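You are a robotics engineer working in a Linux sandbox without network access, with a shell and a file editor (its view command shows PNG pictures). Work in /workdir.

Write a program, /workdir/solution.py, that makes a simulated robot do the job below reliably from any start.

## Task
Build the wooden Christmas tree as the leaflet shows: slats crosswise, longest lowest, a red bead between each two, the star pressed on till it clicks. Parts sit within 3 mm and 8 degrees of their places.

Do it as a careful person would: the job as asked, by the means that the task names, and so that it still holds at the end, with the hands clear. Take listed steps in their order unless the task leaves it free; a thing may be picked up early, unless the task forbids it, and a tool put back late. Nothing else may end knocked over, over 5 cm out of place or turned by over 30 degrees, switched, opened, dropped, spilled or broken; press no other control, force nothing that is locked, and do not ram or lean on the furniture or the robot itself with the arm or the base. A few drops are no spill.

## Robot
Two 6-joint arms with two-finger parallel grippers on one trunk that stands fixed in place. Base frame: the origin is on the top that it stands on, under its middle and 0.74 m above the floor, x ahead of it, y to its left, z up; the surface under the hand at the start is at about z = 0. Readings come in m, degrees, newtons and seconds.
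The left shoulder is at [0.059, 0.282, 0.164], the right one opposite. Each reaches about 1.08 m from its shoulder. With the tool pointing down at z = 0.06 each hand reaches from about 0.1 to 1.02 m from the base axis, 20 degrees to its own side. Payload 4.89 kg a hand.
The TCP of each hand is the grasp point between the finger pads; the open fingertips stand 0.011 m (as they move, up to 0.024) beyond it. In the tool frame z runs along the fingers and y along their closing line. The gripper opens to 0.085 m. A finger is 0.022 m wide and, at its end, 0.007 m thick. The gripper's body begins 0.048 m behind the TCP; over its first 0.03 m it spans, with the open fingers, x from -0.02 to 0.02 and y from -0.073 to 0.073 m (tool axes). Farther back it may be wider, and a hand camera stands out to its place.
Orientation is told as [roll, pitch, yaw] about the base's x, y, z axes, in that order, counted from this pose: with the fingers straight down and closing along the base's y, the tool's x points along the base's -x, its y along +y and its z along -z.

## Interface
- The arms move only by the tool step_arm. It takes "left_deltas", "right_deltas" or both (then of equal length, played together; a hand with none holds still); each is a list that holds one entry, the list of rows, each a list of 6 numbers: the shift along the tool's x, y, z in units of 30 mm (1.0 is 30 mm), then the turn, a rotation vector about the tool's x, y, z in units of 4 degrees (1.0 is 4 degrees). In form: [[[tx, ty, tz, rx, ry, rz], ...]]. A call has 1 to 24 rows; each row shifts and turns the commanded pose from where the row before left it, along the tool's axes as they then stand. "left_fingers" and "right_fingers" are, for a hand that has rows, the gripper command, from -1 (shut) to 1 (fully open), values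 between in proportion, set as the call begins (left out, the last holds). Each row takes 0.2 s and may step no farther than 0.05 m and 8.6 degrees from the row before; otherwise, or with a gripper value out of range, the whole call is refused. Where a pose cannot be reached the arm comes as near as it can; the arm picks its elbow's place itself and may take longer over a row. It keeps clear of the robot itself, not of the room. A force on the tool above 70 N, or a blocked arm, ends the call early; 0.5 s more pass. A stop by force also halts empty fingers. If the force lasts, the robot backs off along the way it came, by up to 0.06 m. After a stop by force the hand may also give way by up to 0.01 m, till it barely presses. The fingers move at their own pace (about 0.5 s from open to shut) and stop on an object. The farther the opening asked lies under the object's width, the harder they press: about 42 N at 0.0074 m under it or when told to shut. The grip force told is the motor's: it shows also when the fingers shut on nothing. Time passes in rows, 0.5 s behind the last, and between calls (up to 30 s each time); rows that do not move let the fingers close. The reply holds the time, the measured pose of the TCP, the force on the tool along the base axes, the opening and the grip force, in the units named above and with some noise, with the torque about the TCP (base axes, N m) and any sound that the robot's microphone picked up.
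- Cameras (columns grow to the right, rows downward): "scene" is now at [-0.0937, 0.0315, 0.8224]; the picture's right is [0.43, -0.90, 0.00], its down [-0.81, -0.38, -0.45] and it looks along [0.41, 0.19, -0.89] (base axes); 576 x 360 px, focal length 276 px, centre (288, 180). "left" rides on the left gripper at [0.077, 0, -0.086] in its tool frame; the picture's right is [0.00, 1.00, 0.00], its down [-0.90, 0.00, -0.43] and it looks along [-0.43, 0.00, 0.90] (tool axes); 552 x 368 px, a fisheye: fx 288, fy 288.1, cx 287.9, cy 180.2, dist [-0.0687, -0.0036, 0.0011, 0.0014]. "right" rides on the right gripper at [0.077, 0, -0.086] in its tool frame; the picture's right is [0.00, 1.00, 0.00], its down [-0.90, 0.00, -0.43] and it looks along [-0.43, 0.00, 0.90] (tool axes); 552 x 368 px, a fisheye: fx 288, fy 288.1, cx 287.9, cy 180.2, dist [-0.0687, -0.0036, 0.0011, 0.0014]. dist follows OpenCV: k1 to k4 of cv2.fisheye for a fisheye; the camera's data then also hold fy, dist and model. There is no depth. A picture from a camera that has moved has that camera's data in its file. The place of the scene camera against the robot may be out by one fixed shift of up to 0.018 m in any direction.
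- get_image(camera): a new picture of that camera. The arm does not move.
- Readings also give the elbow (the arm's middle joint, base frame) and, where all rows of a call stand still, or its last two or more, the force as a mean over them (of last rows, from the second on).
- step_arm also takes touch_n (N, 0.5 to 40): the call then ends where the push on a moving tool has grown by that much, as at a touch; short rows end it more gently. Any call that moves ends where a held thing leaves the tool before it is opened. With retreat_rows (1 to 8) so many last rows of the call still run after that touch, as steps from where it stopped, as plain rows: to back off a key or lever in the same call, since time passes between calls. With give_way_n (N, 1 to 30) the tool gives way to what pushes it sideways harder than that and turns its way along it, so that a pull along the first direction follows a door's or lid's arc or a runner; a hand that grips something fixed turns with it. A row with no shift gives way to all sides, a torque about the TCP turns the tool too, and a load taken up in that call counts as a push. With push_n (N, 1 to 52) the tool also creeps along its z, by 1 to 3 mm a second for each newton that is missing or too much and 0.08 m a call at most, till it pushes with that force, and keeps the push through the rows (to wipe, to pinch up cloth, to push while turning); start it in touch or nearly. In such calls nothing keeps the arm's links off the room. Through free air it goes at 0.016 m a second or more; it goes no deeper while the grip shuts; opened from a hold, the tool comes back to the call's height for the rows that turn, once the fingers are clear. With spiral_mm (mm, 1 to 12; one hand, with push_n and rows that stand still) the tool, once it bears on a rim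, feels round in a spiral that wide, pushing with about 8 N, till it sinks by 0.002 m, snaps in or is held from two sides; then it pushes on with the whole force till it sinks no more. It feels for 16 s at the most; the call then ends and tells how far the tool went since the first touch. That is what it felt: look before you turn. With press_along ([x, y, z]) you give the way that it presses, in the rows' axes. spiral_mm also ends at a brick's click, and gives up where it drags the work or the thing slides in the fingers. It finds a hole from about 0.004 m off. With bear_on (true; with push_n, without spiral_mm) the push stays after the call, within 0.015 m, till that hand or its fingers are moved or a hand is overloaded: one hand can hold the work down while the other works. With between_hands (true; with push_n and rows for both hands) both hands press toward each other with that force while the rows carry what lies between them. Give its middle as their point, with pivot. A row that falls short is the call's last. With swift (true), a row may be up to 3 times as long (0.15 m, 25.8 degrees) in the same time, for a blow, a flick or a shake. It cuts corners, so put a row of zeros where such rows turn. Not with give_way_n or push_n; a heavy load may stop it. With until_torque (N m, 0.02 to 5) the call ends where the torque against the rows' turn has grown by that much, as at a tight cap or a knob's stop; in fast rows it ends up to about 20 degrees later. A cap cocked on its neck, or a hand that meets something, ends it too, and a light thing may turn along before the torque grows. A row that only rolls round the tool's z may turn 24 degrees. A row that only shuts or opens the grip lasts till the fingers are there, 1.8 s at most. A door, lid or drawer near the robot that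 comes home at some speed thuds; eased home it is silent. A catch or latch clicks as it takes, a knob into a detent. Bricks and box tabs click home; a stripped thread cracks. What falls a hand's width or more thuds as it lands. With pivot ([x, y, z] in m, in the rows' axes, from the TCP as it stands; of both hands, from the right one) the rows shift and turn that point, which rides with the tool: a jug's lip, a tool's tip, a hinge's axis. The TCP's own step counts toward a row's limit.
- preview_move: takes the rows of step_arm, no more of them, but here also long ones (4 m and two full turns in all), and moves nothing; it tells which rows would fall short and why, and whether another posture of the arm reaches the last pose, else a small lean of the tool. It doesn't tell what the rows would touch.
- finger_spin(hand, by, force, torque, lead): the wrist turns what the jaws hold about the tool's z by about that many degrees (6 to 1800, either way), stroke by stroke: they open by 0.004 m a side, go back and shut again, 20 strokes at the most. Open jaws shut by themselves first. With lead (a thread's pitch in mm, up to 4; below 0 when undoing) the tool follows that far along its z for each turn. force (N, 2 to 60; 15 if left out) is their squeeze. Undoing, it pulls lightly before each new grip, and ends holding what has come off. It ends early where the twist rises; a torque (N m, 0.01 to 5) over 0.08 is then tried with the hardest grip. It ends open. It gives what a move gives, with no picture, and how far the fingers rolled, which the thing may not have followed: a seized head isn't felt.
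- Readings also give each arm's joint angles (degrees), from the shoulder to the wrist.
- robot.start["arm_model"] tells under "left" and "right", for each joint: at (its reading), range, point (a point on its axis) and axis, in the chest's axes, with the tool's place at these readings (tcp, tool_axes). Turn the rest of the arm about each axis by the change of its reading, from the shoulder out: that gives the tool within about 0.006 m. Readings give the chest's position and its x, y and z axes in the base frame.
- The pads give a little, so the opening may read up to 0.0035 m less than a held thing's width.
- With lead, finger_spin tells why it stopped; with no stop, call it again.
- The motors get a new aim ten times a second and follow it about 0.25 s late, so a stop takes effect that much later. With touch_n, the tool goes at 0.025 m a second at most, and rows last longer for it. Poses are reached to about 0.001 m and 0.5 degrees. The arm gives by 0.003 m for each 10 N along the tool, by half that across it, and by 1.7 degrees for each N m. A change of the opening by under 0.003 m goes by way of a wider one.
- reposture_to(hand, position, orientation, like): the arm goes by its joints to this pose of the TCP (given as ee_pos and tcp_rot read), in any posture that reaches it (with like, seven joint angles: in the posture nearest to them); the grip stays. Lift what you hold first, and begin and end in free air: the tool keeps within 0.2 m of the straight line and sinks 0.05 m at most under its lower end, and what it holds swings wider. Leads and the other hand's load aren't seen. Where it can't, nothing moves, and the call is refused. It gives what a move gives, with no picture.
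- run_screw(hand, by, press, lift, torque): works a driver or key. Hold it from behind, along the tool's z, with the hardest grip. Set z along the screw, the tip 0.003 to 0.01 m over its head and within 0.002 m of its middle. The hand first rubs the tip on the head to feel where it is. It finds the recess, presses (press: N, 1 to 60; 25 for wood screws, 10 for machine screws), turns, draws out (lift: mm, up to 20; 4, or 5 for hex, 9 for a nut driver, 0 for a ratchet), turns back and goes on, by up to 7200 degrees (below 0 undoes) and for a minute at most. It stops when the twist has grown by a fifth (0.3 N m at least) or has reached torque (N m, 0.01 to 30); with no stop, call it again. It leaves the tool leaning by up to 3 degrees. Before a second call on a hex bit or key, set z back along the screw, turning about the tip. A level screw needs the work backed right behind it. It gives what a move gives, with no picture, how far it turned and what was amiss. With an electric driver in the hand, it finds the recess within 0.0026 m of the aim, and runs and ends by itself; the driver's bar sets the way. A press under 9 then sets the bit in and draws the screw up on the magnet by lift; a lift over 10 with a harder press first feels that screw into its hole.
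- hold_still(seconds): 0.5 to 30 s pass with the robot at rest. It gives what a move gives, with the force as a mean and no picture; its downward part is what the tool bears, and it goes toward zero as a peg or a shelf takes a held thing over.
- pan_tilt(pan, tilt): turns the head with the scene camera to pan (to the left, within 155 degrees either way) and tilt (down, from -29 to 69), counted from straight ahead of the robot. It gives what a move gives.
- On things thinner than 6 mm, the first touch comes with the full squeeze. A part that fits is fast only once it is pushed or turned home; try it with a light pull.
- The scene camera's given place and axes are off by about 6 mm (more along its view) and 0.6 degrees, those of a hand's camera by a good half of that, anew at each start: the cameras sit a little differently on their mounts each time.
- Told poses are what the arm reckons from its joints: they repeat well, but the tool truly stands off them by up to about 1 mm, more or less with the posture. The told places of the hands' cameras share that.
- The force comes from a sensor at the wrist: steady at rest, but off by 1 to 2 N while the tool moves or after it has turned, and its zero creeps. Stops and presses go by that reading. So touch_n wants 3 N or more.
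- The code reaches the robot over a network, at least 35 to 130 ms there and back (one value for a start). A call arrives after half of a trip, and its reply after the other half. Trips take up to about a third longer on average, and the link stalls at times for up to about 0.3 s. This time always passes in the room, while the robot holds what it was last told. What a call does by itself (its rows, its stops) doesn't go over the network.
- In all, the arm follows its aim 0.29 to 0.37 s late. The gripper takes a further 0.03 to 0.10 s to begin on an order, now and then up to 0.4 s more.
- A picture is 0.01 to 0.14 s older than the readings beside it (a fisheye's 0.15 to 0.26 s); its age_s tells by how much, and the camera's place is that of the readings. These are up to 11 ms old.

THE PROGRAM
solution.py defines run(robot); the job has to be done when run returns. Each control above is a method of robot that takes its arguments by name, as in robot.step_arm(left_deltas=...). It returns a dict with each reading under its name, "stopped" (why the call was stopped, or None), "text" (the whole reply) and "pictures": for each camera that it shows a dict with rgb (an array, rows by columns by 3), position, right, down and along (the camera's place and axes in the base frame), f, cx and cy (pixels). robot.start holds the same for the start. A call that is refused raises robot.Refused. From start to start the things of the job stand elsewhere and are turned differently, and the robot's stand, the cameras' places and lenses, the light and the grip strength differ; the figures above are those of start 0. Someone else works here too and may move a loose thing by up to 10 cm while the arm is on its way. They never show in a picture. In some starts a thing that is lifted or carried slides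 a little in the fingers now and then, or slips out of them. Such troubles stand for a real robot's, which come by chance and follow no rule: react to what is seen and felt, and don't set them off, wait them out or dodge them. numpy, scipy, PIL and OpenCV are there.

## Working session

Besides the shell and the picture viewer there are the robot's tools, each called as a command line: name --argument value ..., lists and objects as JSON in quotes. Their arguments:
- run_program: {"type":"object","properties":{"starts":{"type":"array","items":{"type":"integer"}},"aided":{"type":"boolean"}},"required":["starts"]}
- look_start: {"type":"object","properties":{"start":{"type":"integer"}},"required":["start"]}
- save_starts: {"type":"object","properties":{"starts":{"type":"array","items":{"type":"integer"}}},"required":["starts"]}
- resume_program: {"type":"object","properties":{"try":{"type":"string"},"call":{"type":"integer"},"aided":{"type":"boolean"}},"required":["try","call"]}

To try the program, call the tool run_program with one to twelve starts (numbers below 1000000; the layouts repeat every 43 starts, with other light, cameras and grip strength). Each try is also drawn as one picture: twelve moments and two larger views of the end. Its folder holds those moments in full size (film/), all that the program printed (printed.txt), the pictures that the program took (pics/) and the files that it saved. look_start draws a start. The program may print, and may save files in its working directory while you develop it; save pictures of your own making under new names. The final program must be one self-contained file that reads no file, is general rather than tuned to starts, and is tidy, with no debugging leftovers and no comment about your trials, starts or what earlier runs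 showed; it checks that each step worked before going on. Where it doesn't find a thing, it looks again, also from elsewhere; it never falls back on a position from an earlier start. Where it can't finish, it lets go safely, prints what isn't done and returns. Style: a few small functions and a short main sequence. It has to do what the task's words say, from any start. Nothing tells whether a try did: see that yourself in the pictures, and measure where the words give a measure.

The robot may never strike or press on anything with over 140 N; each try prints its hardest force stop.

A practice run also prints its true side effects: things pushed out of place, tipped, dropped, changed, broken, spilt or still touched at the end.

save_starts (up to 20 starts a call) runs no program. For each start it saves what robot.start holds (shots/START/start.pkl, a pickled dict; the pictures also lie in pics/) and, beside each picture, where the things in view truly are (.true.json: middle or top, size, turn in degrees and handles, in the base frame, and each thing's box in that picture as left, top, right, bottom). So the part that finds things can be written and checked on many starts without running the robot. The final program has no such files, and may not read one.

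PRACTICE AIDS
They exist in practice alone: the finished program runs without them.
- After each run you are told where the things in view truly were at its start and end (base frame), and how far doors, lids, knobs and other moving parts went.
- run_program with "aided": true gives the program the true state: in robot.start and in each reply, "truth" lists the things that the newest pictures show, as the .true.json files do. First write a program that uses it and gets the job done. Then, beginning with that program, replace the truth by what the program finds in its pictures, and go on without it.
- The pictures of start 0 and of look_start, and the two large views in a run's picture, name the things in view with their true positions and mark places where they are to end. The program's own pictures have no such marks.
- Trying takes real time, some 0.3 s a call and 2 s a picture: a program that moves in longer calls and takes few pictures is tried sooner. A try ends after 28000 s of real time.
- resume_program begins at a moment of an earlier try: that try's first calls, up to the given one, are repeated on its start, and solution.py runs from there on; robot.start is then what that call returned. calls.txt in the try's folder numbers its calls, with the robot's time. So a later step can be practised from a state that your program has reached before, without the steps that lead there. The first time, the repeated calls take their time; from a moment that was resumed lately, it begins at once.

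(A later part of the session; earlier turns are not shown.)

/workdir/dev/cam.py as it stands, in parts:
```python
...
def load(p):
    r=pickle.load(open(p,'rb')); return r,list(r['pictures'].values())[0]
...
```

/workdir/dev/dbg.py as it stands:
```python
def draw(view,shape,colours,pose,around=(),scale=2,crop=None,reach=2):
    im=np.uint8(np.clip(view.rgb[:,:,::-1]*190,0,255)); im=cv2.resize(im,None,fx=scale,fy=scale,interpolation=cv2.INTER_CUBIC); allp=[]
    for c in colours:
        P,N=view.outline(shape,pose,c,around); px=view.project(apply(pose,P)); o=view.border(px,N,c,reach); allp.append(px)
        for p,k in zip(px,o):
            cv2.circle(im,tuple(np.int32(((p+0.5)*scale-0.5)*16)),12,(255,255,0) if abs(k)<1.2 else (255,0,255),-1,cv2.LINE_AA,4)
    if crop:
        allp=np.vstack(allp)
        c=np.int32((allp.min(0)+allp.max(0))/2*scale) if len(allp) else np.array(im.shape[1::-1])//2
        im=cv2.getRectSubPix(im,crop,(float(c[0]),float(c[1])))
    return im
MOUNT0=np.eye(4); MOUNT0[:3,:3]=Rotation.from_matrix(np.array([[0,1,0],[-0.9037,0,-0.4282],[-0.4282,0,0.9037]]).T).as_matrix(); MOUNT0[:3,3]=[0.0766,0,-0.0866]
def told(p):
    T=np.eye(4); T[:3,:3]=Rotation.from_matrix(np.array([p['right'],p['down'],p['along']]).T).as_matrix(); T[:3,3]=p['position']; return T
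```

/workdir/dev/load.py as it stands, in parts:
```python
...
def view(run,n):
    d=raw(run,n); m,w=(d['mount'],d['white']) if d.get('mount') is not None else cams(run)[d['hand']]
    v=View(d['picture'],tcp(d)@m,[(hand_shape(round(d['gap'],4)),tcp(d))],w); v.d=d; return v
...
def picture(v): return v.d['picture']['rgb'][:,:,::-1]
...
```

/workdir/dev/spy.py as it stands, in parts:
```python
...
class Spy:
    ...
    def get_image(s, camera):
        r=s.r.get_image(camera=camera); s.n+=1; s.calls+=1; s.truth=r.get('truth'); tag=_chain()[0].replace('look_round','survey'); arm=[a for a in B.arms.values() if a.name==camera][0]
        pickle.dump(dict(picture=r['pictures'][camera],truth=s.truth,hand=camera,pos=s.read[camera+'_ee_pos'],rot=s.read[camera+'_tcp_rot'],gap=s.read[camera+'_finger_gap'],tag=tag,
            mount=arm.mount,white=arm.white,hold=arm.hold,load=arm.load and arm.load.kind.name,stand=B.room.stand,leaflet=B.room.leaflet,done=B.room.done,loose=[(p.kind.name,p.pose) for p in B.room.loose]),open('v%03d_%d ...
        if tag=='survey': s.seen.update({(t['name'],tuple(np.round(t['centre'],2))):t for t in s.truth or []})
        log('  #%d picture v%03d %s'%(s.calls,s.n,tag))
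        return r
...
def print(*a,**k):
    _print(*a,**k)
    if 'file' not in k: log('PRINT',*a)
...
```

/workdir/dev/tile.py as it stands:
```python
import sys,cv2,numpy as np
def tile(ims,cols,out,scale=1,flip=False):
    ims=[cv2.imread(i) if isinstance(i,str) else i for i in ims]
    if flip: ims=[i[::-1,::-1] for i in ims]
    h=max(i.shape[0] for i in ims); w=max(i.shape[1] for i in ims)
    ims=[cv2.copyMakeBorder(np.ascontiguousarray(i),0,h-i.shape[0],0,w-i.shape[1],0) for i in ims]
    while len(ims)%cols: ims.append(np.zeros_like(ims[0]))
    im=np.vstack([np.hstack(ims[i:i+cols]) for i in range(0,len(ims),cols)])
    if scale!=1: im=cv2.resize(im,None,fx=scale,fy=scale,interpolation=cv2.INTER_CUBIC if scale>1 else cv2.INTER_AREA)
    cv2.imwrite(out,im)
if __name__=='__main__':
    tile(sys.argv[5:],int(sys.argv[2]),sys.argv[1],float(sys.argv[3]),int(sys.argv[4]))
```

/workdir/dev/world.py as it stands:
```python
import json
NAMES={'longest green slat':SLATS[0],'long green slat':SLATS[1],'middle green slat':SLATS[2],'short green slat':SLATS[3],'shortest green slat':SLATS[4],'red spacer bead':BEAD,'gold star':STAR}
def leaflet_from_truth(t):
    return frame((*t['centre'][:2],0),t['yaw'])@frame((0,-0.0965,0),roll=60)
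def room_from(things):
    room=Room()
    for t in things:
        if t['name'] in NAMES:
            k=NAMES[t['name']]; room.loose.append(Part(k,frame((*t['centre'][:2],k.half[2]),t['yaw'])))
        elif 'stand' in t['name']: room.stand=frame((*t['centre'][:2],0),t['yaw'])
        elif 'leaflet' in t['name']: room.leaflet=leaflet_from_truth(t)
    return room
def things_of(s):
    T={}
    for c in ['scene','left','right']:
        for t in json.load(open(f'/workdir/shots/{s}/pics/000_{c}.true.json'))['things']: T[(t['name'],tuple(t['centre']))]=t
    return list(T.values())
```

run_program --starts '[0,1,2,4,7,11,12,14,15,16,18,6]' --aided true

```text
start 0: the program ran to its end; ended at 682 s after 263 calls; force stops 0; side effects: none; picture: runs/009_start0/film.png
truly, at the start (base frame, m): log tree stand middle [0.129, 0.213, 0.114], turned 176.0 degrees; longest green slat middle [0.391, 0.533, 0.007], turned -101.0 degrees; red spacer bead middle [0.274, 0.226, 0.011], turned -11.0 degrees; long green slat middle [0.194, 0.46, 0.007], turned -62.0 degrees; red spacer bead middle [0.287, 0.141, 0.011], turned -88.0 degrees; middle green slat middle [0.313, 0.454, 0.007], turned -90.0 degrees; red spacer bead middle [0.347, 0.15, 0.011], turned -91.0 degrees; short green slat middle [0.402, 0.04, 0.007], turned -85.0 degrees; red spacer bead middle [0.296, 0.04, 0.011], turned 139.0 degrees; shortest green slat middle [0.403, -0.094, 0.007], turned -153.0 degrees; gold star middle [0.301, -0.126, 0.04], turned -78.0 degrees; slat tree leaflet middle [0.591, 0.551, 0.133], turned -92.0 degrees
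truly, at the end (base frame, m): log tree stand middle [0.128, 0.212, 0.114], turned 178.0 degrees; longest green slat middle [0.129, 0.212, 0.073], turned -2.0 degrees; long green slat middle [0.129, 0.212, 0.106], turned -92.0 degrees; middle green slat middle [0.129, 0.212, 0.14], turned 178.0 degrees; short green slat middle [0.128, 0.212, 0.174], turned 89.0 degrees; red spacer bead middle [0.129, 0.211, 0.089], turned -147.0 degrees; shortest green slat middle [0.129, 0.212, 0.208], turned -2.0 degrees; gold star middle [0.239, -0.046, 0.011], turned -150.0 degrees
Setback: the star slipped out of the fingers.
Setback: the right arm was stopped on its way.
Setback: the right arm was stopped on its way.
Setback: the right arm was stopped on its way.
Setback: the right arm was stopped on its way.
Setback: the right arm was stopped on its way.
Setback: the right arm was stopped on its way.
Not on the tree: star.

start 1: the program ran to its end; ended at 496 s after 217 calls; force stops 0; side effects: none; picture: runs/009_start1/film.png
truly, at the start (base frame, m): log tree stand middle [0.342, 0.15, 0.114], turned 67.0 degrees; longest green slat middle [0.424, 0.402, 0.007], turned -91.0 degrees; red spacer bead middle [0.225, -0.002, 0.011], turned -154.0 degrees; long green slat middle [0.288, 0.421, 0.007], turned -90.0 degrees; red spacer bead middle [0.247, -0.084, 0.011], turned 177.0 degrees; middle green slat middle [0.357, 0.379, 0.007], turned -92.0 degrees; red spacer bead middle [0.49, 0.033, 0.011], turned -102.0 degrees; short green slat middle [0.482, -0.091, 0.007], turned 33.0 degrees; red spacer bead middle [0.322, -0.077, 0.011], turned -62.0 degrees; shortest green slat middle [0.457, -0.243, 0.007], turned -106.0 degrees; gold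 star middle [0.367, -0.219, 0.04], turned -70.0 degrees; slat tree leaflet middle [0.598, 0.479, 0.133], turned -85.0 degrees
truly, at the end (base frame, m): log tree stand middle [0.337, 0.147, 0.114], turned 67.0 degrees; longest green slat middle [0.337, 0.147, 0.073], turned 158.0 degrees; long green slat middle [0.337, 0.147, 0.106], turned -114.0 degrees; middle green slat middle [0.337, 0.147, 0.14], turned -23.0 degrees; short green slat middle [0.337, 0.147, 0.174], turned 67.0 degrees; shortest green slat middle [0.337, 0.148, 0.208], turned -24.0 degrees; gold star middle [0.337, 0.147, 0.256], turned -23.0 degrees
The tree is built and the star has clicked on.

start 2: the program ran to its end; ended at 714 s after 282 calls; force stops 0; side effects: none; picture: runs/009_start2/film.png
truly, at the start (base frame, m): log tree stand middle [0.216, 0.209, 0.114], turned 31.0 degrees; longest green slat middle [0.381, 0.468, 0.007], turned -91.0 degrees; red spacer bead middle [0.224, 0.053, 0.011], turned 29.0 degrees; long green slat middle [0.241, 0.488, 0.007], turned -95.0 degrees; red spacer bead middle [0.142, 0.051, 0.011], turned -104.0 degrees; middle green slat middle [0.307, 0.478, 0.007], turned -86.0 degrees; red spacer bead middle [0.377, 0.111, 0.011], turned 112.0 degrees; short green slat middle [0.416, -0.04, 0.007], turned -60.0 degrees; red spacer bead middle [0.252, -0.066, 0.011], turned -63.0 degrees; shortest green slat middle [0.431, -0.2, 0.007], turned -122.0 degrees; gold star middle [0.249, -0.187, 0.04], turned -56.0 degrees; slat tree leaflet middle [0.542, 0.483, 0.133], turned -93.0 degrees
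truly, at the end (base frame, m): log tree stand middle [0.216, 0.208, 0.114], turned 30.0 degrees; longest green slat middle [0.216, 0.208, 0.073], turned -56.0 degrees; long green slat middle [0.216, 0.207, 0.106], turned -150.0 degrees; middle green slat middle [0.216, 0.207, 0.14], turned 121.0 degrees; short green slat middle [0.216, 0.208, 0.174], turned 29.0 degrees; red spacer bead middle [0.216, 0.208, 0.191], turned -54.0 degrees; shortest green slat middle [0.216, 0.207, 0.208], turned -59.0 degrees; gold star middle [0.216, 0.208, 0.256], turned -59.0 degrees
Setback: the shortest slat slipped out of the fingers.
Setback: the shortest slat slipped out of the fingers.
The tree is built and the star has clicked on.

start 4: the program ran to its end; ended at 642 s after 253 calls; force stops 0; side effects: none; picture: runs/009_start4/film.png
truly, at the start (base frame, m): log tree stand middle [0.365, 0.149, 0.114], turned 145.0 degrees; longest green slat middle [0.434, 0.428, 0.007], turned -97.0 degrees; red spacer bead middle [0.174, 0.108, 0.011], turned -90.0 degrees; long green slat middle [0.208, 0.281, 0.007], turned -86.0 degrees; red spacer bead middle [0.311, -0.137, 0.011], turned -121.0 degrees; middle green slat middle [0.323, 0.377, 0.007], turned -113.0 degrees; red spacer bead middle [0.303, -0.005, 0.011], turned 148.0 degrees; short green slat middle [0.452, -0.081, 0.007], turned 148.0 degrees; red spacer bead middle [0.308, -0.07, 0.011], turned -95.0 degrees; shortest green slat middle [0.439, -0.264, 0.007], turned -71.0 degrees; gold star middle [0.183, -0.096, 0.04], turned -113.0 degrees; slat tree leaflet middle [0.594, 0.276, 0.133], turned -90.0 degrees
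truly, at the end (base frame, m): log tree stand middle [0.364, 0.15, 0.114], turned 147.0 degrees; longest green slat middle [0.364, 0.149, 0.073], turned 148.0 degrees; long green slat middle [0.364, 0.15, 0.106], turned 58.0 degrees; middle green slat middle [0.364, 0.15, 0.14], turned -35.0 degrees; short green slat middle [0.364, 0.149, 0.174], turned -124.0 degrees; red spacer bead middle [0.364, 0.149, 0.157], turned -84.0 degrees; shortest green slat middle [0.364, 0.15, 0.208], turned -33.0 degrees; gold star middle [0.364, 0.15, 0.256], turned 146.0 degrees
Setback: the short slat slipped out of the fingers.
The tree is built and the star has clicked on.

start 7: the program ran to its end; ended at 594 s after 234 calls; force stops 0; side effects: none; picture: runs/009_start7/film.png
truly, at the start (base frame, m): log tree stand middle [0.26, 0.157, 0.114], turned -87.0 degrees; longest green slat middle [0.424, 0.434, 0.007], turned -92.0 degrees; red spacer bead middle [0.299, 0.012, 0.011], turned -54.0 degrees; long green slat middle [0.243, 0.394, 0.007], turned 75.0 degrees; red spacer bead middle [0.199, -0.072, 0.011], turned 57.0 degrees; middle green slat middle [0.351, 0.364, 0.007], turned -98.0 degrees; red spacer bead middle [0.375, 0.005, 0.011], turned -84.0 degrees; short green slat middle [0.575, 0.013, 0.007], turned -57.0 degrees; red spacer bead middle [0.265, -0.06, 0.011], turned -65.0 degrees; shortest green slat middle [0.454, -0.125, 0.007], turned -106.0 degrees; gold star middle [0.349, -0.157, 0.04], turned -107.0 degrees; slat tree leaflet middle [0.594, 0.417, 0.133], turned -92.0 degrees
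truly, at the end (base frame, m): log tree stand middle [0.26, 0.156, 0.114], turned -87.0 degrees; longest green slat middle [0.259, 0.156, 0.073], turned -88.0 degrees; long green slat middle [0.26, 0.156, 0.106], turned 0.0 degrees; red spacer bead middle [0.26, 0.156, 0.191], turned -6.0 degrees; middle green slat middle [0.26, 0.156, 0.14], turned 93.0 degrees; short green slat middle [0.259, 0.156, 0.174], turned 3.0 degrees; shortest green slat middle [0.26, 0.155, 0.208], turned -87.0 degrees; gold star middle [0.26, 0.156, 0.256], turned -87.0 degrees
The tree is built and the star has clicked on.

start 11: the program ran to its end; ended at 584 s after 233 calls; force stops 0; side effects: none; picture: runs/009_start11/film.png
truly, at the start (base frame, m): log tree stand middle [0.311, 0.202, 0.114], turned -11.0 degrees; longest green slat middle [0.431, 0.436, 0.007], turned -83.0 degrees; red spacer bead middle [0.147, 0.1, 0.011], turned -84.0 degrees; long green slat middle [0.224, 0.427, 0.007], turned -59.0 degrees; red spacer bead middle [0.156, 0.025, 0.011], turned -94.0 degrees; middle green slat middle [0.362, 0.42, 0.007], turned -90.0 degrees; red spacer bead middle [0.253, -0.012, 0.011], turned -81.0 degrees; short green slat middle [0.487, -0.045, 0.007], turned -114.0 degrees; red spacer bead middle [0.313, -0.044, 0.011], turned 26.0 degrees; shortest green slat middle [0.522, -0.24, 0.007], turned 100.0 degrees; gold star middle [0.41, -0.197, 0.04], turned -54.0 degrees; slat tree leaflet middle [0.598, 0.284, 0.133], turned -91.0 degrees
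truly, at the end (base frame, m): log tree stand middle [0.312, 0.203, 0.114], turned -10.0 degrees; longest green slat middle [0.311, 0.203, 0.073], turned 81.0 degrees; long green slat middle [0.311, 0.203, 0.106], turned -9.0 degrees; middle green slat middle [0.312, 0.204, 0.14], turned -100.0 degrees; short green slat middle [0.311, 0.203, 0.174], turned 170.0 degrees; shortest green slat middle [0.311, 0.203, 0.208], turned 80.0 degrees; gold star middle [0.312, 0.203, 0.256], turned -100.0 degrees
The tree is built and the star has clicked on.

start 12: the program ran to its end; ended at 650 s after 262 calls; force stops 0; side effects: none; picture: runs/009_start12/film.png
truly, at the start (base frame, m): log tree stand middle [0.348, 0.15, 0.114], turned -102.0 degrees; longest green slat middle [0.425, 0.386, 0.007], turned -94.0 degrees; red spacer bead middle [0.184, 0.031, 0.011], turned -104.0 degrees; long green slat middle [0.209, 0.376, 0.007], turned -130.0 degrees; red spacer bead middle [0.193, -0.083, 0.011], turned -78.0 degrees; middle green slat middle [0.337, 0.37, 0.007], turned -88.0 degrees; red spacer bead middle [0.29, -0.004, 0.011], turned -58.0 degrees; short green slat middle [0.516, 0.015, 0.007], turned -59.0 degrees; red spacer bead middle [0.313, -0.123, 0.011], turned 117.0 degrees; shortest green slat middle [0.551, -0.179, 0.007], turned -102.0 degrees; gold star middle [0.387, -0.236, 0.04], turned -105.0 degrees; slat tree leaflet middle [0.611, 0.335, 0.133], turned -98.0 degrees
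truly, at the end (base frame, m): log tree stand middle [0.347, 0.149, 0.114], turned -104.0 degrees; longest green slat middle [0.347, 0.149, 0.073], turned 163.0 degrees; long green slat middle [0.346, 0.149, 0.106], turned 76.0 degrees; middle green slat middle [0.346, 0.149, 0.14], turned -14.0 degrees; short green slat middle [0.347, 0.149, 0.174], turned -104.0 degrees; shortest green slat middle [0.346, 0.149, 0.208], turned -14.0 degrees; gold star middle [0.347, 0.149, 0.256], turned -14.0 degrees
Setback: the bead is not where it was.
The tree is built and the star has clicked on.

start 14: the program ran to its end; ended at 619 s after 249 calls; force stops 0; side effects: none; picture: runs/009_start14/film.png
truly, at the start (base frame, m): log tree stand middle [0.28, 0.156, 0.114], turned -73.0 degrees; longest green slat middle [0.459, 0.354, 0.007], turned -91.0 degrees; red spacer bead middle [0.25, 0.008, 0.011], turned 10.0 degrees; long green slat middle [0.209, 0.386, 0.007], turned -110.0 degrees; red spacer bead middle [0.268, -0.066, 0.011], turned -87.0 degrees; middle green slat middle [0.374, 0.441, 0.007], turned -107.0 degrees; red spacer bead middle [0.471, 0.036, 0.011], turned 38.0 degrees; short green slat middle [0.441, -0.119, 0.007], turned -108.0 degrees; red spacer bead middle [0.321, -0.006, 0.011], turned -20.0 degrees; shortest green slat middle [0.491, -0.25, 0.007], turned 175.0 degrees; gold star middle [0.186, -0.059, 0.04], turned -85.0 degrees; slat tree leaflet middle [0.629, 0.328, 0.133], turned -93.0 degrees
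truly, at the end (base frame, m): log tree stand middle [0.28, 0.153, 0.114], turned -76.0 degrees; longest green slat middle [0.28, 0.153, 0.073], turned -170.0 degrees; long green slat middle [0.28, 0.153, 0.106], turned -76.0 degrees; middle green slat middle [0.28, 0.152, 0.14], turned -167.0 degrees; short green slat middle [0.28, 0.152, 0.174], turned -76.0 degrees; shortest green slat middle [0.28, 0.153, 0.208], turned -166.0 degrees; gold star middle [0.28, 0.153, 0.256], turned 14.0 degrees
Setback: the middle slat is not where it was.
The tree is built and the star has clicked on.

start 15: the program ran to its end; ended at 915 s after 312 calls; force stops 0; side effects: none; picture: runs/009_start15/film.png
truly, at the start (base frame, m): log tree stand middle [0.255, 0.168, 0.114], turned 163.0 degrees; longest green slat middle [0.44, 0.512, 0.007], turned 90.0 degrees; red spacer bead middle [0.294, -0.021, 0.011], turned -66.0 degrees; long green slat middle [0.24, 0.416, 0.007], turned -74.0 degrees; red spacer bead middle [0.205, -0.072, 0.011], turned -121.0 degrees; middle green slat middle [0.338, 0.409, 0.007], turned -91.0 degrees; red spacer bead middle [0.385, -0.032, 0.011], turned -80.0 degrees; short green slat middle [0.548, 0.012, 0.007], turned -82.0 degrees; red spacer bead middle [0.475, -0.041, 0.011], turned 134.0 degrees; shortest green slat middle [0.538, -0.251, 0.007], turned -131.0 degrees; gold star middle [0.288, -0.193, 0.04], turned -77.0 degrees; slat tree leaflet middle [0.614, 0.472, 0.133], turned -88.0 degrees
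truly, at the end (base frame, m): log tree stand middle [0.255, 0.166, 0.114], turned 163.0 degrees; longest green slat middle [0.255, 0.165, 0.073], turned 74.0 degrees; red spacer bead middle [0.294, -0.021, 0.011], turned -66.0 degrees; long green slat middle [0.255, 0.165, 0.107], turned -18.0 degrees; red spacer bead middle [0.205, -0.072, 0.011], turned -121.0 degrees; middle green slat middle [0.338, 0.409, 0.007], turned -91.0 degrees; red spacer bead middle [0.385, -0.032, 0.011], turned -80.0 degrees; short green slat middle [0.548, 0.012, 0.007], turned -82.0 degrees; red spacer bead middle [0.255, 0.165, 0.09], turned -174.0 degrees; shortest green slat middle [0.538, -0.251, 0.007], turned -131.0 degrees; gold star middle [0.288, -0.193, 0.04], turned -77.0 degrees
Setback: the long slat is not seen on its seat.
Setback: the long slat is not to be seen.
Setback: the long slat is not to be seen.
Setback: the long slat is not to be seen.
Setback: the long slat is not to be seen.
Setback: the long slat is not to be seen.
Setback: the long slat is not to be seen.
Not on the tree: long slat, bead, middle slat, bead, short slat, bead, shortest slat, star.

start 16: the program ran to its end; ended at 759 s after 301 calls; force stops 0; side effects: none; picture: runs/009_start16/film.png
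truly, at the start (base frame, m): log tree stand middle [0.393, 0.204, 0.114], turned 160.0 degrees; longest green slat middle [0.47, 0.484, 0.007], turned -108.0 degrees; red spacer bead middle [0.171, 0.123, 0.011], turned -140.0 degrees; long green slat middle [0.211, 0.466, 0.007], turned -101.0 degrees; red spacer bead middle [0.221, 0.027, 0.011], turned 90.0 degrees; middle green slat middle [0.346, 0.452, 0.007], turned 77.0 degrees; red spacer bead middle [0.24, 0.158, 0.011], turned -66.0 degrees; short green slat middle [0.547, 0.025, 0.007], turned -76.0 degrees; red spacer bead middle [0.373, -0.061, 0.011], turned -55.0 degrees; shortest green slat middle [0.532, -0.122, 0.007], turned -42.0 degrees; gold star middle [0.32, -0.173, 0.04], turned -158.0 degrees; slat tree leaflet middle [0.644, 0.372, 0.133], turned -92.0 degrees
truly, at the end (base frame, m): log tree stand middle [0.389, 0.202, 0.114], turned 161.0 degrees; longest green slat middle [0.389, 0.202, 0.073], turned 161.0 degrees; long green slat middle [0.389, 0.202, 0.106], turned -109.0 degrees; red spacer bead middle [0.389, 0.202, 0.157], turned 131.0 degrees; middle green slat middle [0.389, 0.202, 0.14], turned 161.0 degrees; short green slat middle [0.389, 0.202, 0.174], turned -109.0 degrees; shortest green slat middle [0.389, 0.202, 0.208], turned -19.0 degrees; gold star middle [0.389, 0.202, 0.256], turned 161.0 degrees
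Setback: the bead slipped out of the fingers.
Setback: something was in the way to the middle slat.
Setback: the short slat slipped out of the fingers.
The tree is built and the star has clicked on.

start 18: the program ran to its end; ended at 771 s after 303 calls; force stops 0; side effects: none; picture: runs/009_start18/film.png
truly, at the start (base frame, m): log tree stand middle [0.311, 0.137, 0.114], turned -53.0 degrees; longest green slat middle [0.444, 0.408, 0.007], turned -90.0 degrees; red spacer bead middle [0.286, -0.012, 0.011], turned -97.0 degrees; long green slat middle [0.249, 0.388, 0.007], turned -106.0 degrees; red spacer bead middle [0.282, -0.105, 0.011], turned -127.0 degrees; middle green slat middle [0.332, 0.41, 0.007], turned -92.0 degrees; red spacer bead middle [0.41, -0.043, 0.011], turned -104.0 degrees; short green slat middle [0.525, -0.048, 0.007], turned 101.0 degrees; red spacer bead middle [0.431, -0.1, 0.011], turned -78.0 degrees; shortest green slat middle [0.427, -0.181, 0.007], turned 7.0 degrees; gold star middle [0.298, -0.185, 0.04], turned -66.0 degrees; slat tree leaflet middle [0.579, 0.371, 0.133], turned -89.0 degrees
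truly, at the end (base frame, m): log tree stand middle [0.309, 0.137, 0.114], turned -54.0 degrees; longest green slat middle [0.309, 0.137, 0.073], turned -146.0 degrees; long green slat middle [0.309, 0.137, 0.106], turned 126.0 degrees; red spacer bead middle [0.105, -0.317, 0.011], turned -63.0 degrees; middle green slat middle [0.309, 0.137, 0.14], turned -144.0 degrees; red spacer bead middle [0.308, 0.137, 0.123], turned -62.0 degrees; short green slat middle [0.442, 0.175, 0.007], turned -97.0 degrees; red spacer bead middle [0.309, 0.137, 0.157], turned 58.0 degrees; shortest green slat middle [0.427, -0.181, 0.007], turned 7.0 degrees; gold star middle [0.298, -0.185, 0.04], turned -66.0 degrees
Setback: the bead slipped out of the fingers.
Setback: the bead slipped out of the fingers.
Setback: the short slat slipped out of the fingers.
Setback: the short slat is out of reach.
Setback: the short slat is out of reach.
Setback: the short slat is out of reach.
Setback: the short slat is out of reach.
Setback: the short slat is out of reach.
Setback: the short slat is out of reach.
Not on the tree: short slat, bead, shortest slat, star.

start 6: the program ran to its end; ended at 592 s after 251 calls; force stops 0; side effects: none; picture: runs/009_start6/film.png
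truly, at the start (base frame, m): log tree stand middle [0.429, 0.144, 0.114], turned -169.0 degrees; longest green slat middle [0.453, 0.391, 0.007], turned -105.0 degrees; red spacer bead middle [0.225, 0.047, 0.011], turned -60.0 degrees; long green slat middle [0.275, 0.364, 0.007], turned -79.0 degrees; red spacer bead middle [0.254, -0.023, 0.011], turned -121.0 degrees; middle green slat middle [0.36, 0.44, 0.007], turned -94.0 degrees; red spacer bead middle [0.286, 0.079, 0.011], turned -92.0 degrees; short green slat middle [0.447, -0.074, 0.007], turned -56.0 degrees; red spacer bead middle [0.332, -0.105, 0.011], turned -89.0 degrees; shortest green slat middle [0.401, -0.224, 0.007], turned -135.0 degrees; gold star middle [0.298, -0.21, 0.04], turned -71.0 degrees; slat tree leaflet middle [0.624, 0.467, 0.133], turned -89.0 degrees
truly, at the end (base frame, m): log tree stand middle [0.423, 0.143, 0.114], turned -171.0 degrees; longest green slat middle [0.423, 0.143, 0.073], turned -169.0 degrees; long green slat middle [0.422, 0.143, 0.106], turned -81.0 degrees; middle green slat middle [0.422, 0.143, 0.14], turned -171.0 degrees; short green slat middle [0.423, 0.142, 0.174], turned 99.0 degrees; shortest green slat middle [0.422, 0.143, 0.208], turned -172.0 degrees; gold star middle [0.423, 0.143, 0.256], turned 9.0 degrees
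Setback: the short slat slipped out of the fingers.
The tree is built and the star has clicked on.
```

```bash
cd /workdir; grep -n -B3 -A14 "star slipped" runs/009_start0/log.txt | cut -c1-330; echo; grep -B14 -A3 "not seen on its seat" runs/009_start15/log.txt | cut -c1-260
```

```text
303-     FIT lying star [ 0.6  0.7  0.   0.   0.  -0.3] q0.88 ERR [-1.2 -0.1  0. ] yaw -0.2 tilt 0.0/0
304-  #221 560s r set_fingers n=3 fingers=-1 p[ 299.4 -126.1   46.1] r[  0   0 102] F[-0.5 -0.1 -0.1] g12.0  
305-  #222 562s r fetch n=8  p[ 299.7 -126.   156.3] r[  0   0 102] F[-0.7 -0.2 -0.8] g0.0  
306:PRINT Setback: the star slipped out of the fingers.
307-  #223 563s r travel n=20  p[ 300.  -126.2  156.5] r[  0   0 102] F[ 0.2 -0.5 -0.7] g0.0  1 (right hand): the held thing left the tool; the commanded pose is now the measured one 
308-PRINT Setback: the right arm was stopped on its way.
309-  #224 568s r travel n=20  p[ 379.9 -249.4  399.6] r[ 0 10  0] F[ 0.5 -0.8 -2.3] g0.0  
310-  #225 569s r set_fingers n=3 fingers=1 p[ 380.  -249.4  399.5] r[ 0 10  0] F[ 0.3 -0.6 -2.2] g85.2  
311-  #226 picture v056 survey
312-  #227 572s r travel n=9  p[ 318.5 -100.1  399.8] r[ 0 10  0] F[ 0.5 -0.8 -2. ] g85.2  
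313-  #228 picture v057 survey
314-  #229 575s r travel n=10  p[359.1  59.8 400.9] r[ 0 10 15] F[ 0.8 -0.4 -1.9] g85.2  
315-  #230 picture v058 survey
316-  #231 582s r travel n=24  p[ 487.6 -186.2  599.5] r[  0 -34   6] F[ 1.1 -0.5  0. ] g85.2  
317-  #232 585s r travel n=14  p[ 469.5 -286.3  772.7] r[  0 -60   0] F[1.9 0.  0.4] g85.2  
318-  #233 595s r travel n=24  p[562.9 -91.4 499.8] r[  0 -16  19] F[ 0.6 -1.  -0.1] g85.2  
319-  #234 598s r travel n=14  p[549.8  50.3 400.1] r[ 0 10 30] F[ 0.3 -1.  -1.5] g85.2  
320-  #235 picture v059 survey

     FIT held [-0.2  0.1 -0.8 -0.  -0.2  0.2] q0.89 ERR [ 0.1  0.4 -0.4] yaw 0.2 tilt 0.4/0
  #72 193s l travel n=12  p[301.3 205.5 277.4] r[  0  30 -17] F[-1.2 -0.5  1.1] g36.0  
  #73 picture v020 sight_load
     FIT held [ 0.1  0.  -0.2  0.  -0.1  0.1] q0.88 ERR [-0.3  0.2 -0.6] yaw 0.4 tilt 0.4/0
     FIT sight_post [-1.8 -0.6 -0.3  0.   0.  -0.7] q0.55 ERR [ 0.1 -0.6] yaw -1.6 tilt 0.0/0
  #74 195s l mount n=8  p[286.2 154.7 259.4] r[  0  30 -18] F[-1.2 -0.6  1.1] g36.0  
  #75 200s l lower n=21 touch_n=9 p[286.9 155.2 235.1] r[  0  30 -18] F[-1.   2.8  1.4] g36.0  
  #76 205s l lower n=21 touch_n=10 p[287.4 155.  133. ] r[  0  30 -18] F[-0.1  0.6 -0.5] g36.0  
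  #77 207s l lower n=11 touch_n=4 p[287.5 155.1 129.3] r[  0  30 -18] F[-0.4  0.5 -0.8] g36.0  7 (left hand): TOUCH now lies on the row's line, as far along as the tool got 
     LOWERED True [ 1.1 -0.1  0.8]
  #78 209s l set_fingers n=3 fingers=0.11 p[287.5 154.1 129.3] r[  0  30 -18] F[-0.3 -0.3  0. ] g46.9  
  #79 picture v021 sits
     FIT sits [-0.2 -0.3 -0.8  0.1  0.1 -0.2] q0.16 ERR [-0.6  0.7 -1.6] yaw 0.2 tilt 0.1/0
  #80 212s l mount n=10  p[287.5 154.5 278.9] r[  0  30 -18] F[-0.2 -0.1 -0.3] g46.9  
PRINT Setback: the long slat is not seen on its seat.
  #81 217s l travel n=24  p[450.1 247.7 601.5] r[  0 -37  -4] F[-0.8  2.   0. ] g46.9  
  #82 220s l travel n=8  p[469.4 286.  772.7] r[  0 -60   0] F[-0.7  2.6 -0.2] g46.9  
  #83 225s r travel n=20  p[ 380.2 -249.2  399.6] r[ 0 10  0] F[ 2.3 -3.7  7.1] g43.9  
```

```bash
cd /workdir; for s in 0 2 4 16 18 6; do echo "== $s"; grep -E "left the tool|^TRUTH|set_fingers n=3 fingers=-1" runs/009_start$s/log.txt | grep -B1 -A1 -E "left the tool" | cut -c1-300 | sed 's/(.* hand): the held thing left the tool; the commanded pose is now the measured one//'; done
```

```text
== 0
  #221 560s r set_fingers n=3 fingers=-1 p[ 299.4 -126.1   46.1] r[  0   0 102] F[-0.5 -0.1 -0.1] g12.0  
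  #223 563s r travel n=20  p[ 300.  -126.2  156.5] r[  0   0 102] F[ 0.2 -0.5 -0.7] g0.0  1  
== 2
  #196 495s r set_fingers n=3 fingers=-1 p[ 425.9 -208.3   27.6] r[  0 -20  58] F[-0.1  0.1 -0.1] g36.0  
  #197 497s r fetch n=8  p[ 408.2 -235.7  118.2] r[  0 -20  58] F[-0.3 -0.1  0. ] g0.0  8  
TRUTH shortest slat [ 424. -209.    7.] y-120 t0; gold star [ 249. -187.   40.] y-56 t0
  #218 552s r set_fingers n=3 fingers=-1 p[ 419.3 -218.    26.6] r[  0 -20  60] F[ 0.3  0.  -0.4] g36.0  
  #220 559s r travel n=24  p[417.9 -42.5 201.8] r[  0 -20  90] F[-0.6  0.   0.5] g0.0  18  {'heard': 'thud'}
TRUTH shortest slat [424. -93.   7.] y-100 t0; gold star [ 249. -187.   40.] y-56 t0
== 4
  #153 386s l set_fingers n=3 fingers=-1 p[443.9 -77.4  26.5] r[  0 -10 -32] F[-0.1  0.   0.7] g36.1  
  #155 391s l travel n=15  p[426.6  47.6 220.6] r[  0 -10  21] F[ 0.5  0.5 -1.2] g0.0  11  {'heard': 'thud'}
TRUTH bead [174. 108.  11.] y-90 t0; short slat [443.  -1.   7.] y174 t0; shortest slat [ 439. -264.    7.] y-71 t0; gold star [183. -96.  40.] y-113 t0
== 16
  #96 240s l set_fingers n=3 fingers=-1 p[367.  -55.1  27.3] r[  0 -40 -45] F[-0.5  0.1  0.4] g32.5  
  #97 242s l fetch n=8  p[327.3 -15.9  93.9] r[  0 -40 -45] F[-0.1  0.5  0.1] g0.0  8  
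TRUTH bead [171. 123.  11.] y-140 t0; bead [221.  27.  11.] y90 t0; middle slat [346. 452.   7.] y77 t0; short slat [547.  25.   7.] y-76 t0; bead [354. -43.  11.] y-67 t0; shortest slat [ 532. -122.    7.] y-42 t0; gold star [ 320. -173.   40.] y-158 t0
--
  #201 512s r set_fingers n=3 fingers=-1 p[549.8  15.4  27.1] r[  0 -20 104] F[-0.4 -0.2  0.1] g36.0  
  #202 514s r fetch n=8  p[556.4 -11.4 103.3] r[  0 -20 104] F[-0.1 -0.5 -0.4] g0.0  8  
TRUTH bead [171. 123.  11.] y-140 t0; short slat [551.  15.   7.] y-67 t0; shortest slat [ 532. -122.    7.] y-42 t0; gold star [ 320. -173.   40.] y-158 t0
== 18
  #139 338s r set_fingers n=3 fingers=-1 p[418.9 -99.5  27.1] r[  0 -30   0] F[0.7 0.6 0. ] g31.9  
  #140 341s r fetch n=8  p[ 363.3 -100.   122. ] r[  0 -30   0] F[-0.4 -0.4 -0.8] g0.0  8  
TRUTH bead [ 282. -105.   11.] y-127 t0; short slat [525. -48.   7.] y101 t0; bead [ 356. -144.   11.] y-26 t0; shortest slat [ 427. -181.    7.] y7 t0; gold star [ 298. -185.   40.] y-66 t0
  #164 401s l set_fingers n=3 fingers=-1 p[ 270.4 -101.9   27.3] r[  0 -30 -15] F[-1.1 -0.1 -0.1] g30.4  
  #166 407s l travel n=22  p[291.8   5.1 320.3] r[  0 -30 -12] F[-0.7 -0.6 -0.4] g0.0  16  {'heard': 'thud'}
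TRUTH bead [ 105. -317.   11.] y-63 t180; short slat [525. -48.   7.] y101 t0; bead [ 356. -144.   11.] y-26 t0; shortest slat [ 427. -181.    7.] y7 t0; gold star [ 298. -185.   40.] y-66 t0
--
  #208 511s l set_fingers n=3 fingers=-1 p[523.4 -38.   28.7] r[  0 -20 -78] F[-0.3 -0.2  2.4] g36.0  
  #210 516s l travel n=23  p[514.9  -0.7 319.4] r[  0 -20 -78] F[-0.2  0.6 -0.5] g0.0  9  {'heard': 'thud'}
TRUTH bead [ 105. -317.   11.] y-63 t180; short slat [442. 175.   7.] y-97 t180; shortest slat [ 427. -181.    7.] y7 t0; gold star [ 298. -185.   40.] y-66 t0
== 6
  #151 351s r set_fingers n=3 fingers=-1 p[441.9 -65.9  26.9] r[  0 -20 -56] F[0.  0.  0.1] g36.0  
  #152 353s r fetch n=8  p[427.3 -44.1  99.8] r[  0 -20 -56] F[-0.5  0.3 -0.5] g0.0  8  
TRUTH bead [286.  79.  11.] y-92 t0; short slat [439. -62.   7.] y-58 t0; shortest slat [ 401. -224.    7.] y-135 t0; gold star [ 298. -210.   40.] y-71 t0
```

```bash
cd /workdir; sed -n 320,345p runs/009_start0/log.txt | cut -c1-400; for s in 12 14; do grep -B8 -A1 "PRINT Setback" runs/009_start$s/log.txt | cut -c1-230; done; grep -B6 -A1 "in the way" runs/009_start16/log.txt | cut -c1-230
```

```text
  #235 picture v059 survey
  #236 603s r travel n=19  p[ 581.2 -294.6  400.8] r[-4 11  2] F[ 6.2 21.2 -2.9] g85.2  
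PRINT Setback: the right arm was stopped on its way.
  #237 605s r travel n=9  p[ 381.6 -246.   400.6] r[ 4  9 -2] F[ 1.2 -0.9 -1.6] g85.2  
PRINT Setback: the right arm was stopped on its way.
  #238 606s r travel n=2  p[ 379.8 -250.1  400.1] r[ 0 10  0] F[ 0.9 -1.3 -2. ] g85.2  
  #239 picture v060 survey
  #240 609s r travel n=10  p[ 320.3 -100.3  400.1] r[ 0 10  0] F[ 0.5 -0.6 -2.7] g85.2  
  #241 picture v061 survey
  #242 612s r travel n=10  p[360.2  60.2 399.6] r[ 0 10 15] F[ 0.8 -0.3 -1.8] g85.2  
  #243 picture v062 survey
  #244 618s r travel n=24  p[ 486.9 -182.1  592.8] r[  0 -33   6] F[ 1.  -1.  -0.5] g85.2  
  #245 622s r travel n=15  p[ 469.5 -286.2  772.6] r[  0 -60   0] F[ 1.9 -0.9  0.4] g85.2  
  #246 632s r travel n=24  p[564.8 -91.7 500. ] r[  0 -16  19] F[ 1.3 -1.1 -0.8] g85.2  
  #247 635s r travel n=14  p[550.5  50.2 401.4] r[ 0 10 30] F[ 0.7 -1.2 -1.2] g85.2  
  #248 picture v063 survey
  #249 640s r travel n=19  p[ 581.4 -294.3  399.9] r[-3 11  2] F[ 7.7 21.3 -2.4] g85.2  
PRINT Setback: the right arm was stopped on its way.
  #250 642s r travel n=9  p[ 380.9 -246.   400.3] r[ 3  9 -2] F[ 1.  -1.  -1.2] g85.2  
PRINT Setback: the right arm was stopped on its way.
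  #251 644s r travel n=2  p[ 380.2 -250.5  399.8] r[ 0 10  0] F[ 1.  -0.9 -2.1] g85.2  
  #252 picture v064 survey
  #253 646s r travel n=10  p[ 320.4 -100.1  400. ] r[ 0 10  0] F[ 0.9 -1.4 -2.7] g85.2  
  #254 picture v065 survey
  #255 649s r travel n=10  p[360.6  59.8 400.4] r[ 0 10 15] F[ 0.5 -1.5 -1.5] g85.2  
  #256 picture v066 survey
STEP 1 bead left  polar [-60.5 336.8  48.5   0.5 -40.    0. ] grip [-5.5  9.5 16.6]
  #38 98s l travel n=20 fingers=0.035 p[150.9 -12.  112.3] r[  0 -40 -60] F[ 0.9 -2.6  0.3] g44.5  
  #39 picture v012 sight_part
     FIT lying bead [1.1 0.8 0.  0.  0.  0. ] q0.88 ERR [ 0.5  0.4 -0.5] yaw 0.0 tilt 0.0/0
  #40 103s l fetch n=23 touch_n=6 p[188.6 -71.9  27. ] r[  0 -40 -60] F[-0.3  0.4  0. ] g44.5  
  #41 picture v013 sight_part
     FIT lying bead [  5.3 -24.2   0.    0.    0.    0. ] q0.00 ERR [15.8 35.3 -0.5] yaw 0.0 tilt 0.0/0
  #42 106s l fetch n=8  p[153.1 -10.7 111.4] r[  0 -40 -60] F[-0.2 -0.4 -0.7] g44.5  
PRINT Setback: the bead is not where it was.
  #43 112s l travel n=24  p[407.5 156.2 626.8] r[  0 -53 -19] F[ 1.1  3.6 -1.1] g44.5  
  #113 287s l travel n=24 fingers=0.11 p[361.1 392.3 176.3] r[  0 -23  67] F[ 0.2  0.3 -0.6] g47.2  
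  #114 288s l travel n=2 fingers=0.11 p[354.3 385.5 131. ] r[  0 -20  73] F[ 0.1  0.7 -0.1] g47.2  
  #115 picture v029 sight_part
     FIT lying middle slat [-2.6 -1.6  0.   0.   0.   0.1] q0.92 ERR [-1.2 -1.1 -0.5] yaw 0.1 tilt 0.0/0
  #116 294s l fetch n=22 touch_n=6 p[366.7 418.3  26.9] r[  0 -20  73] F[ 0.2 -0.5 -0.2] g47.2  
  #117 picture v030 sight_part
     FIT lying middle slat [ 0.  0.  0.  0.  0. -0.] q0.00 ERR [-74.2 -23.1  -0.5] yaw -0.9 tilt 0.0/0
  #118 298s l fetch n=8  p[356.2 382.4 130.6] r[  0 -20  73] F[-0.2 -0.3 -1.2] g47.2  
PRINT Setback: the middle slat is not where it was.
  #119 303s l travel n=24  p[467.8 304.2 720.4] r[  0 -57   5] F[ 0.6  0.6 -1.8] g47.2  
  #135 342s l travel n=24 fingers=0.11 p[457.9 316.2 183.9] r[  0 -26 -60] F[-1.2  1.8  0.5] g46.7  
  #136 346s l travel n=14 fingers=0.11 p[360.5 514.  131.5] r[   0  -20 -103] F[-2.  3.  1.] g46.7  
  #137 picture v039 sight_part
     FIT lying middle slat [-4.2  0.3  0.   0.   0.   0.1] q0.81 ERR [-0.4 -0.9 -0.5] yaw 0.2 tilt 0.0/0
  #138 351s l fetch n=23 touch_n=6 p[352.1 476.5  36.8] r[   0  -20 -103] F[ 0.  -0.1  1.1] g47.3  23 (left hand): TOUCH now lies on the row's line, as far along as the tool got 
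  #139 354s l fetch n=8  p[360.6 512.3 139.4] r[   0  -20 -103] F[-0.1  0.2 -0.3] g46.7  
PRINT Setback: something was in the way to the middle slat.
  #140 359s l travel n=24  p[465.3 276.7 481.7] r[  0 -42 -46] F[ 0.5 -0.9 -0.9] g46.7  
```

View /workdir/runs/009_start18/film.png

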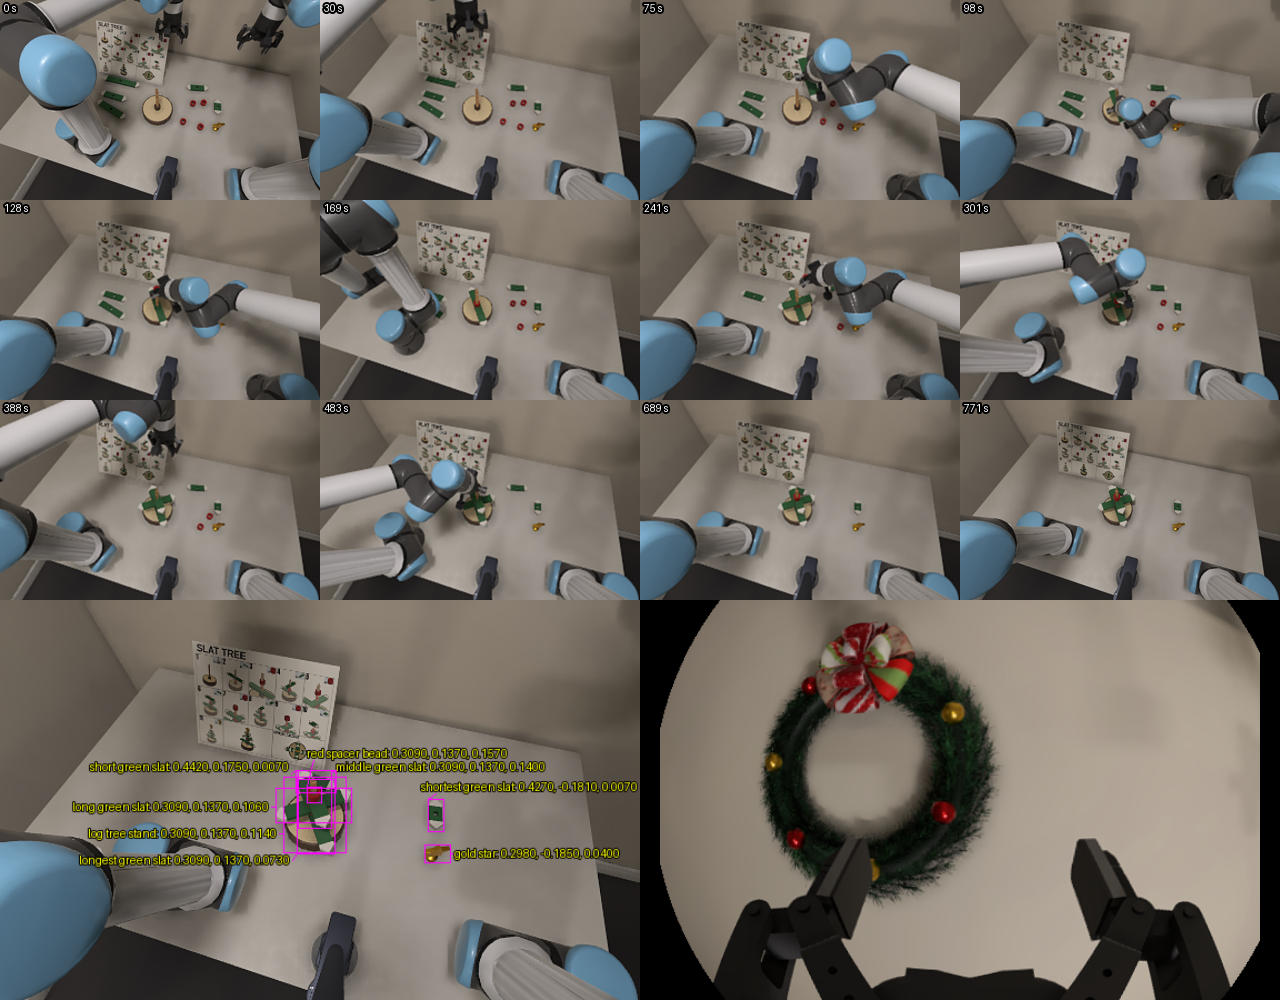

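```bash
cd /workdir; cat > /tmp/a.py <<'EOF'
exec(open('/workdir/dev/load.py').read())
vs=[view('009_start0',n) for n in (56,58,59)]
import os
print(sorted(os.listdir('runs/009_start0/film')))
f=sorted(glob.glob('runs/009_start0/film/*.png'))
tile([picture(v) for v in vs]+[cv2.imread(x) for x in f[-5:-2]],3,'/tmp/o.png',0.9)
EOF
OMP_NUM_THREADS=1 python /tmp/a.py | cut -c1-600
```

```text
['00_0s.png', '01_30s.png', '02_67s.png', '03_98s.png', '04_134s.png', '05_178s.png', '06_225s.png', '07_285s.png', '08_359s.png', '09_451s.png', '10_558s.png', '11_682s.png']
```

View /tmp/o.png

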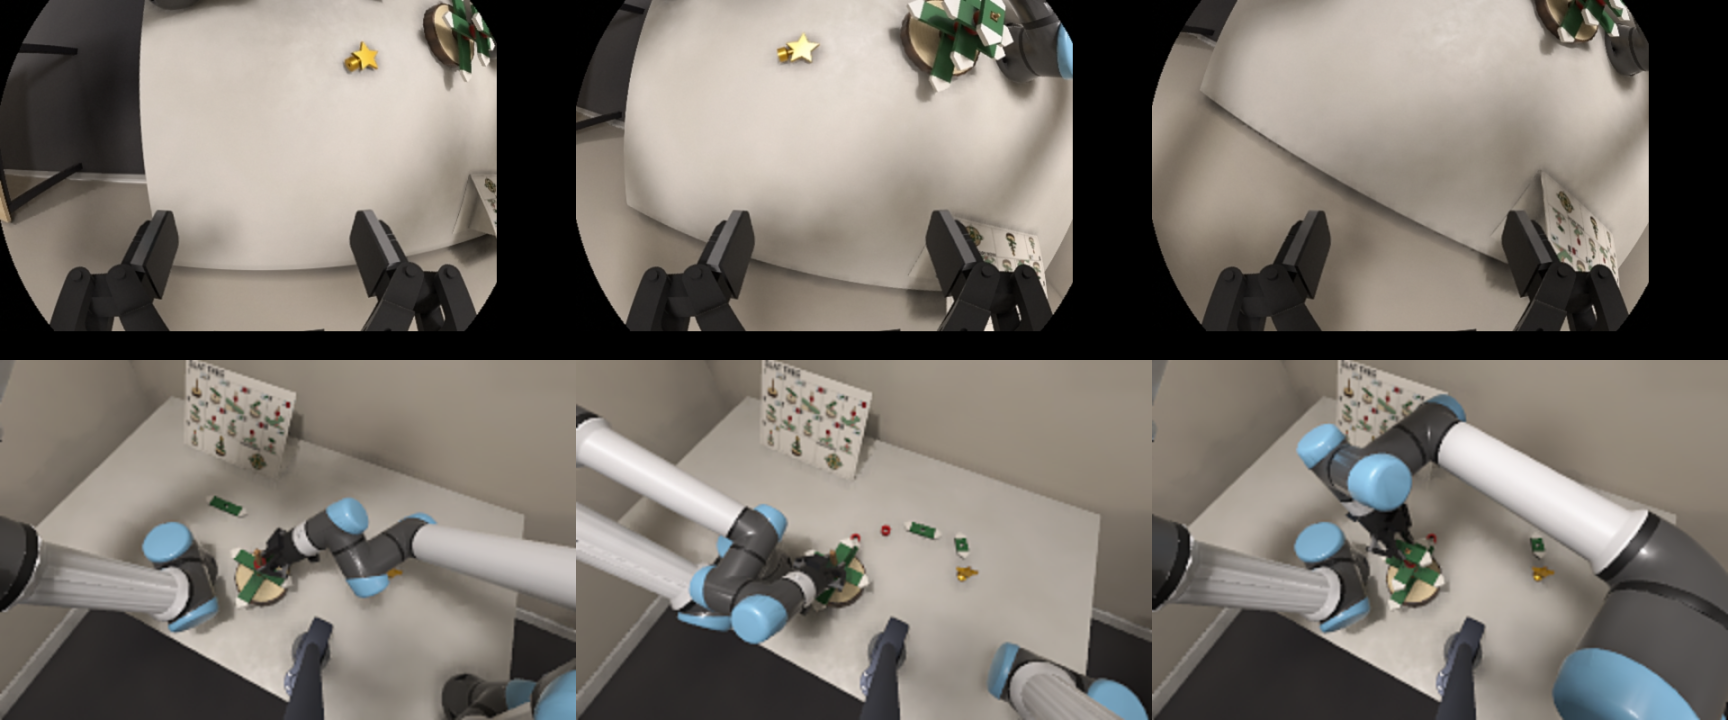

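```bash
cd /workdir; sed -n 233,238p runs/009_start0/calls.txt | cut -c1-200; cp solution.py /tmp/sol_keep.py; cat > solution.py <<'EOF'
import cv2
def run(robot):
    print(robot.start['text'][:1800])
    for k,(p,t) in enumerate([(-25,20),(-25,-5),(15,10)]):
        robot.pan_tilt(pan=p,tilt=t)
        cv2.imwrite(f'h{k}.png',robot.get_image(camera='scene')['pictures']['scene']['rgb'][:,:,::-1])
    cv2.imwrite('h3.png',robot.get_image(camera='left')['pictures']['left']['rgb'][:,:,::-1])
EOF
```

```text
233 594.6 s step_arm
234 598.1 s step_arm
235 598.1 s get_image
236 602.6 s step_arm
237 605.1 s step_arm
238 606.2 s step_arm
```

resume_program --try "009_start0" --call 236

```text
start 0: the program ran to its end; ended at 608 s after 7 calls; force stops 0; side effects: none; picture: runs/010_start0/film.png
truly, at the start (base frame, m): log tree stand middle [0.129, 0.213, 0.114], turned 176.0 degrees; longest green slat middle [0.391, 0.533, 0.007], turned -101.0 degrees; red spacer bead middle [0.274, 0.226, 0.011], turned -11.0 degrees; long green slat middle [0.194, 0.46, 0.007], turned -62.0 degrees; red spacer bead middle [0.287, 0.141, 0.011], turned -88.0 degrees; middle green slat middle [0.313, 0.454, 0.007], turned -90.0 degrees; red spacer bead middle [0.347, 0.15, 0.011], turned -91.0 degrees; short green slat middle [0.402, 0.04, 0.007], turned -85.0 degrees; red spacer bead middle [0.296, 0.04, 0.011], turned 139.0 degrees; shortest green slat middle [0.403, -0.094, 0.007], turned -153.0 degrees; gold star middle [0.301, -0.126, 0.04], turned -78.0 degrees; slat tree leaflet middle [0.591, 0.551, 0.133], turned -92.0 degrees
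truly, at the end (base frame, m): log tree stand middle [0.128, 0.212, 0.114], turned 178.0 degrees; longest green slat middle [0.129, 0.212, 0.073], turned -2.0 degrees; long green slat middle [0.129, 0.212, 0.106], turned -92.0 degrees; red spacer bead middle [0.129, 0.211, 0.089], turned -147.0 degrees; gold star middle [0.239, -0.046, 0.011], turned -150.0 degrees
time: 602.6
left_ee_pos: [0.2874, 0.053, 0.7729]
left_tcp_rot: [0.6, -59.8, -40.8]
left_ft_force: [4.4, -0.7, -0.9]
left_moment: [-0.04, 0.22, -0.25]
left_finger_gap: 0.0468
left_finger_force: 0.1
left_joint angles: [40.3, -21.1, 0.0, 71.9, 110.7, 90.1, -0.3]
left_elbow: [-0.0609, 0.513, 0.561]
right_ee_pos: [0.5812, -0.2946, 0.4007]
right_tcp_rot: [-3.8, 10.9, 1.8]
right_ft_force: [6.2, 21.2, -2.9]
right_moment: [-2.25, 0.81, 1.47]
right_finger_gap: 0.0852
right_finger_force: 0.1
right_joint angles: [0.9, 11.6, 0.0, 67.1, 67.9, 93.9, -0.9]
right_elbow: [0.1459, -0.4121, 0.5801]
right joints allow a turn about the tool's z of: [170.0, -170.0]
chest position: [0.0, 0.0001, 0.1641]
chest axes: [[1.0, 0.0, -0.0001], [0.0, 1.0, -0.0003], [0.0001, 0.0003, 1.0]]
head pan, tilt: [25.4, 63.3]
```

```bash
cd /workdir; cp /tmp/sol_keep.py solution.py; python dev/tile.py /tmp/o.png 2 1.2 0 runs/010_start0/h[0-3].png
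```

```text
(no output)
```

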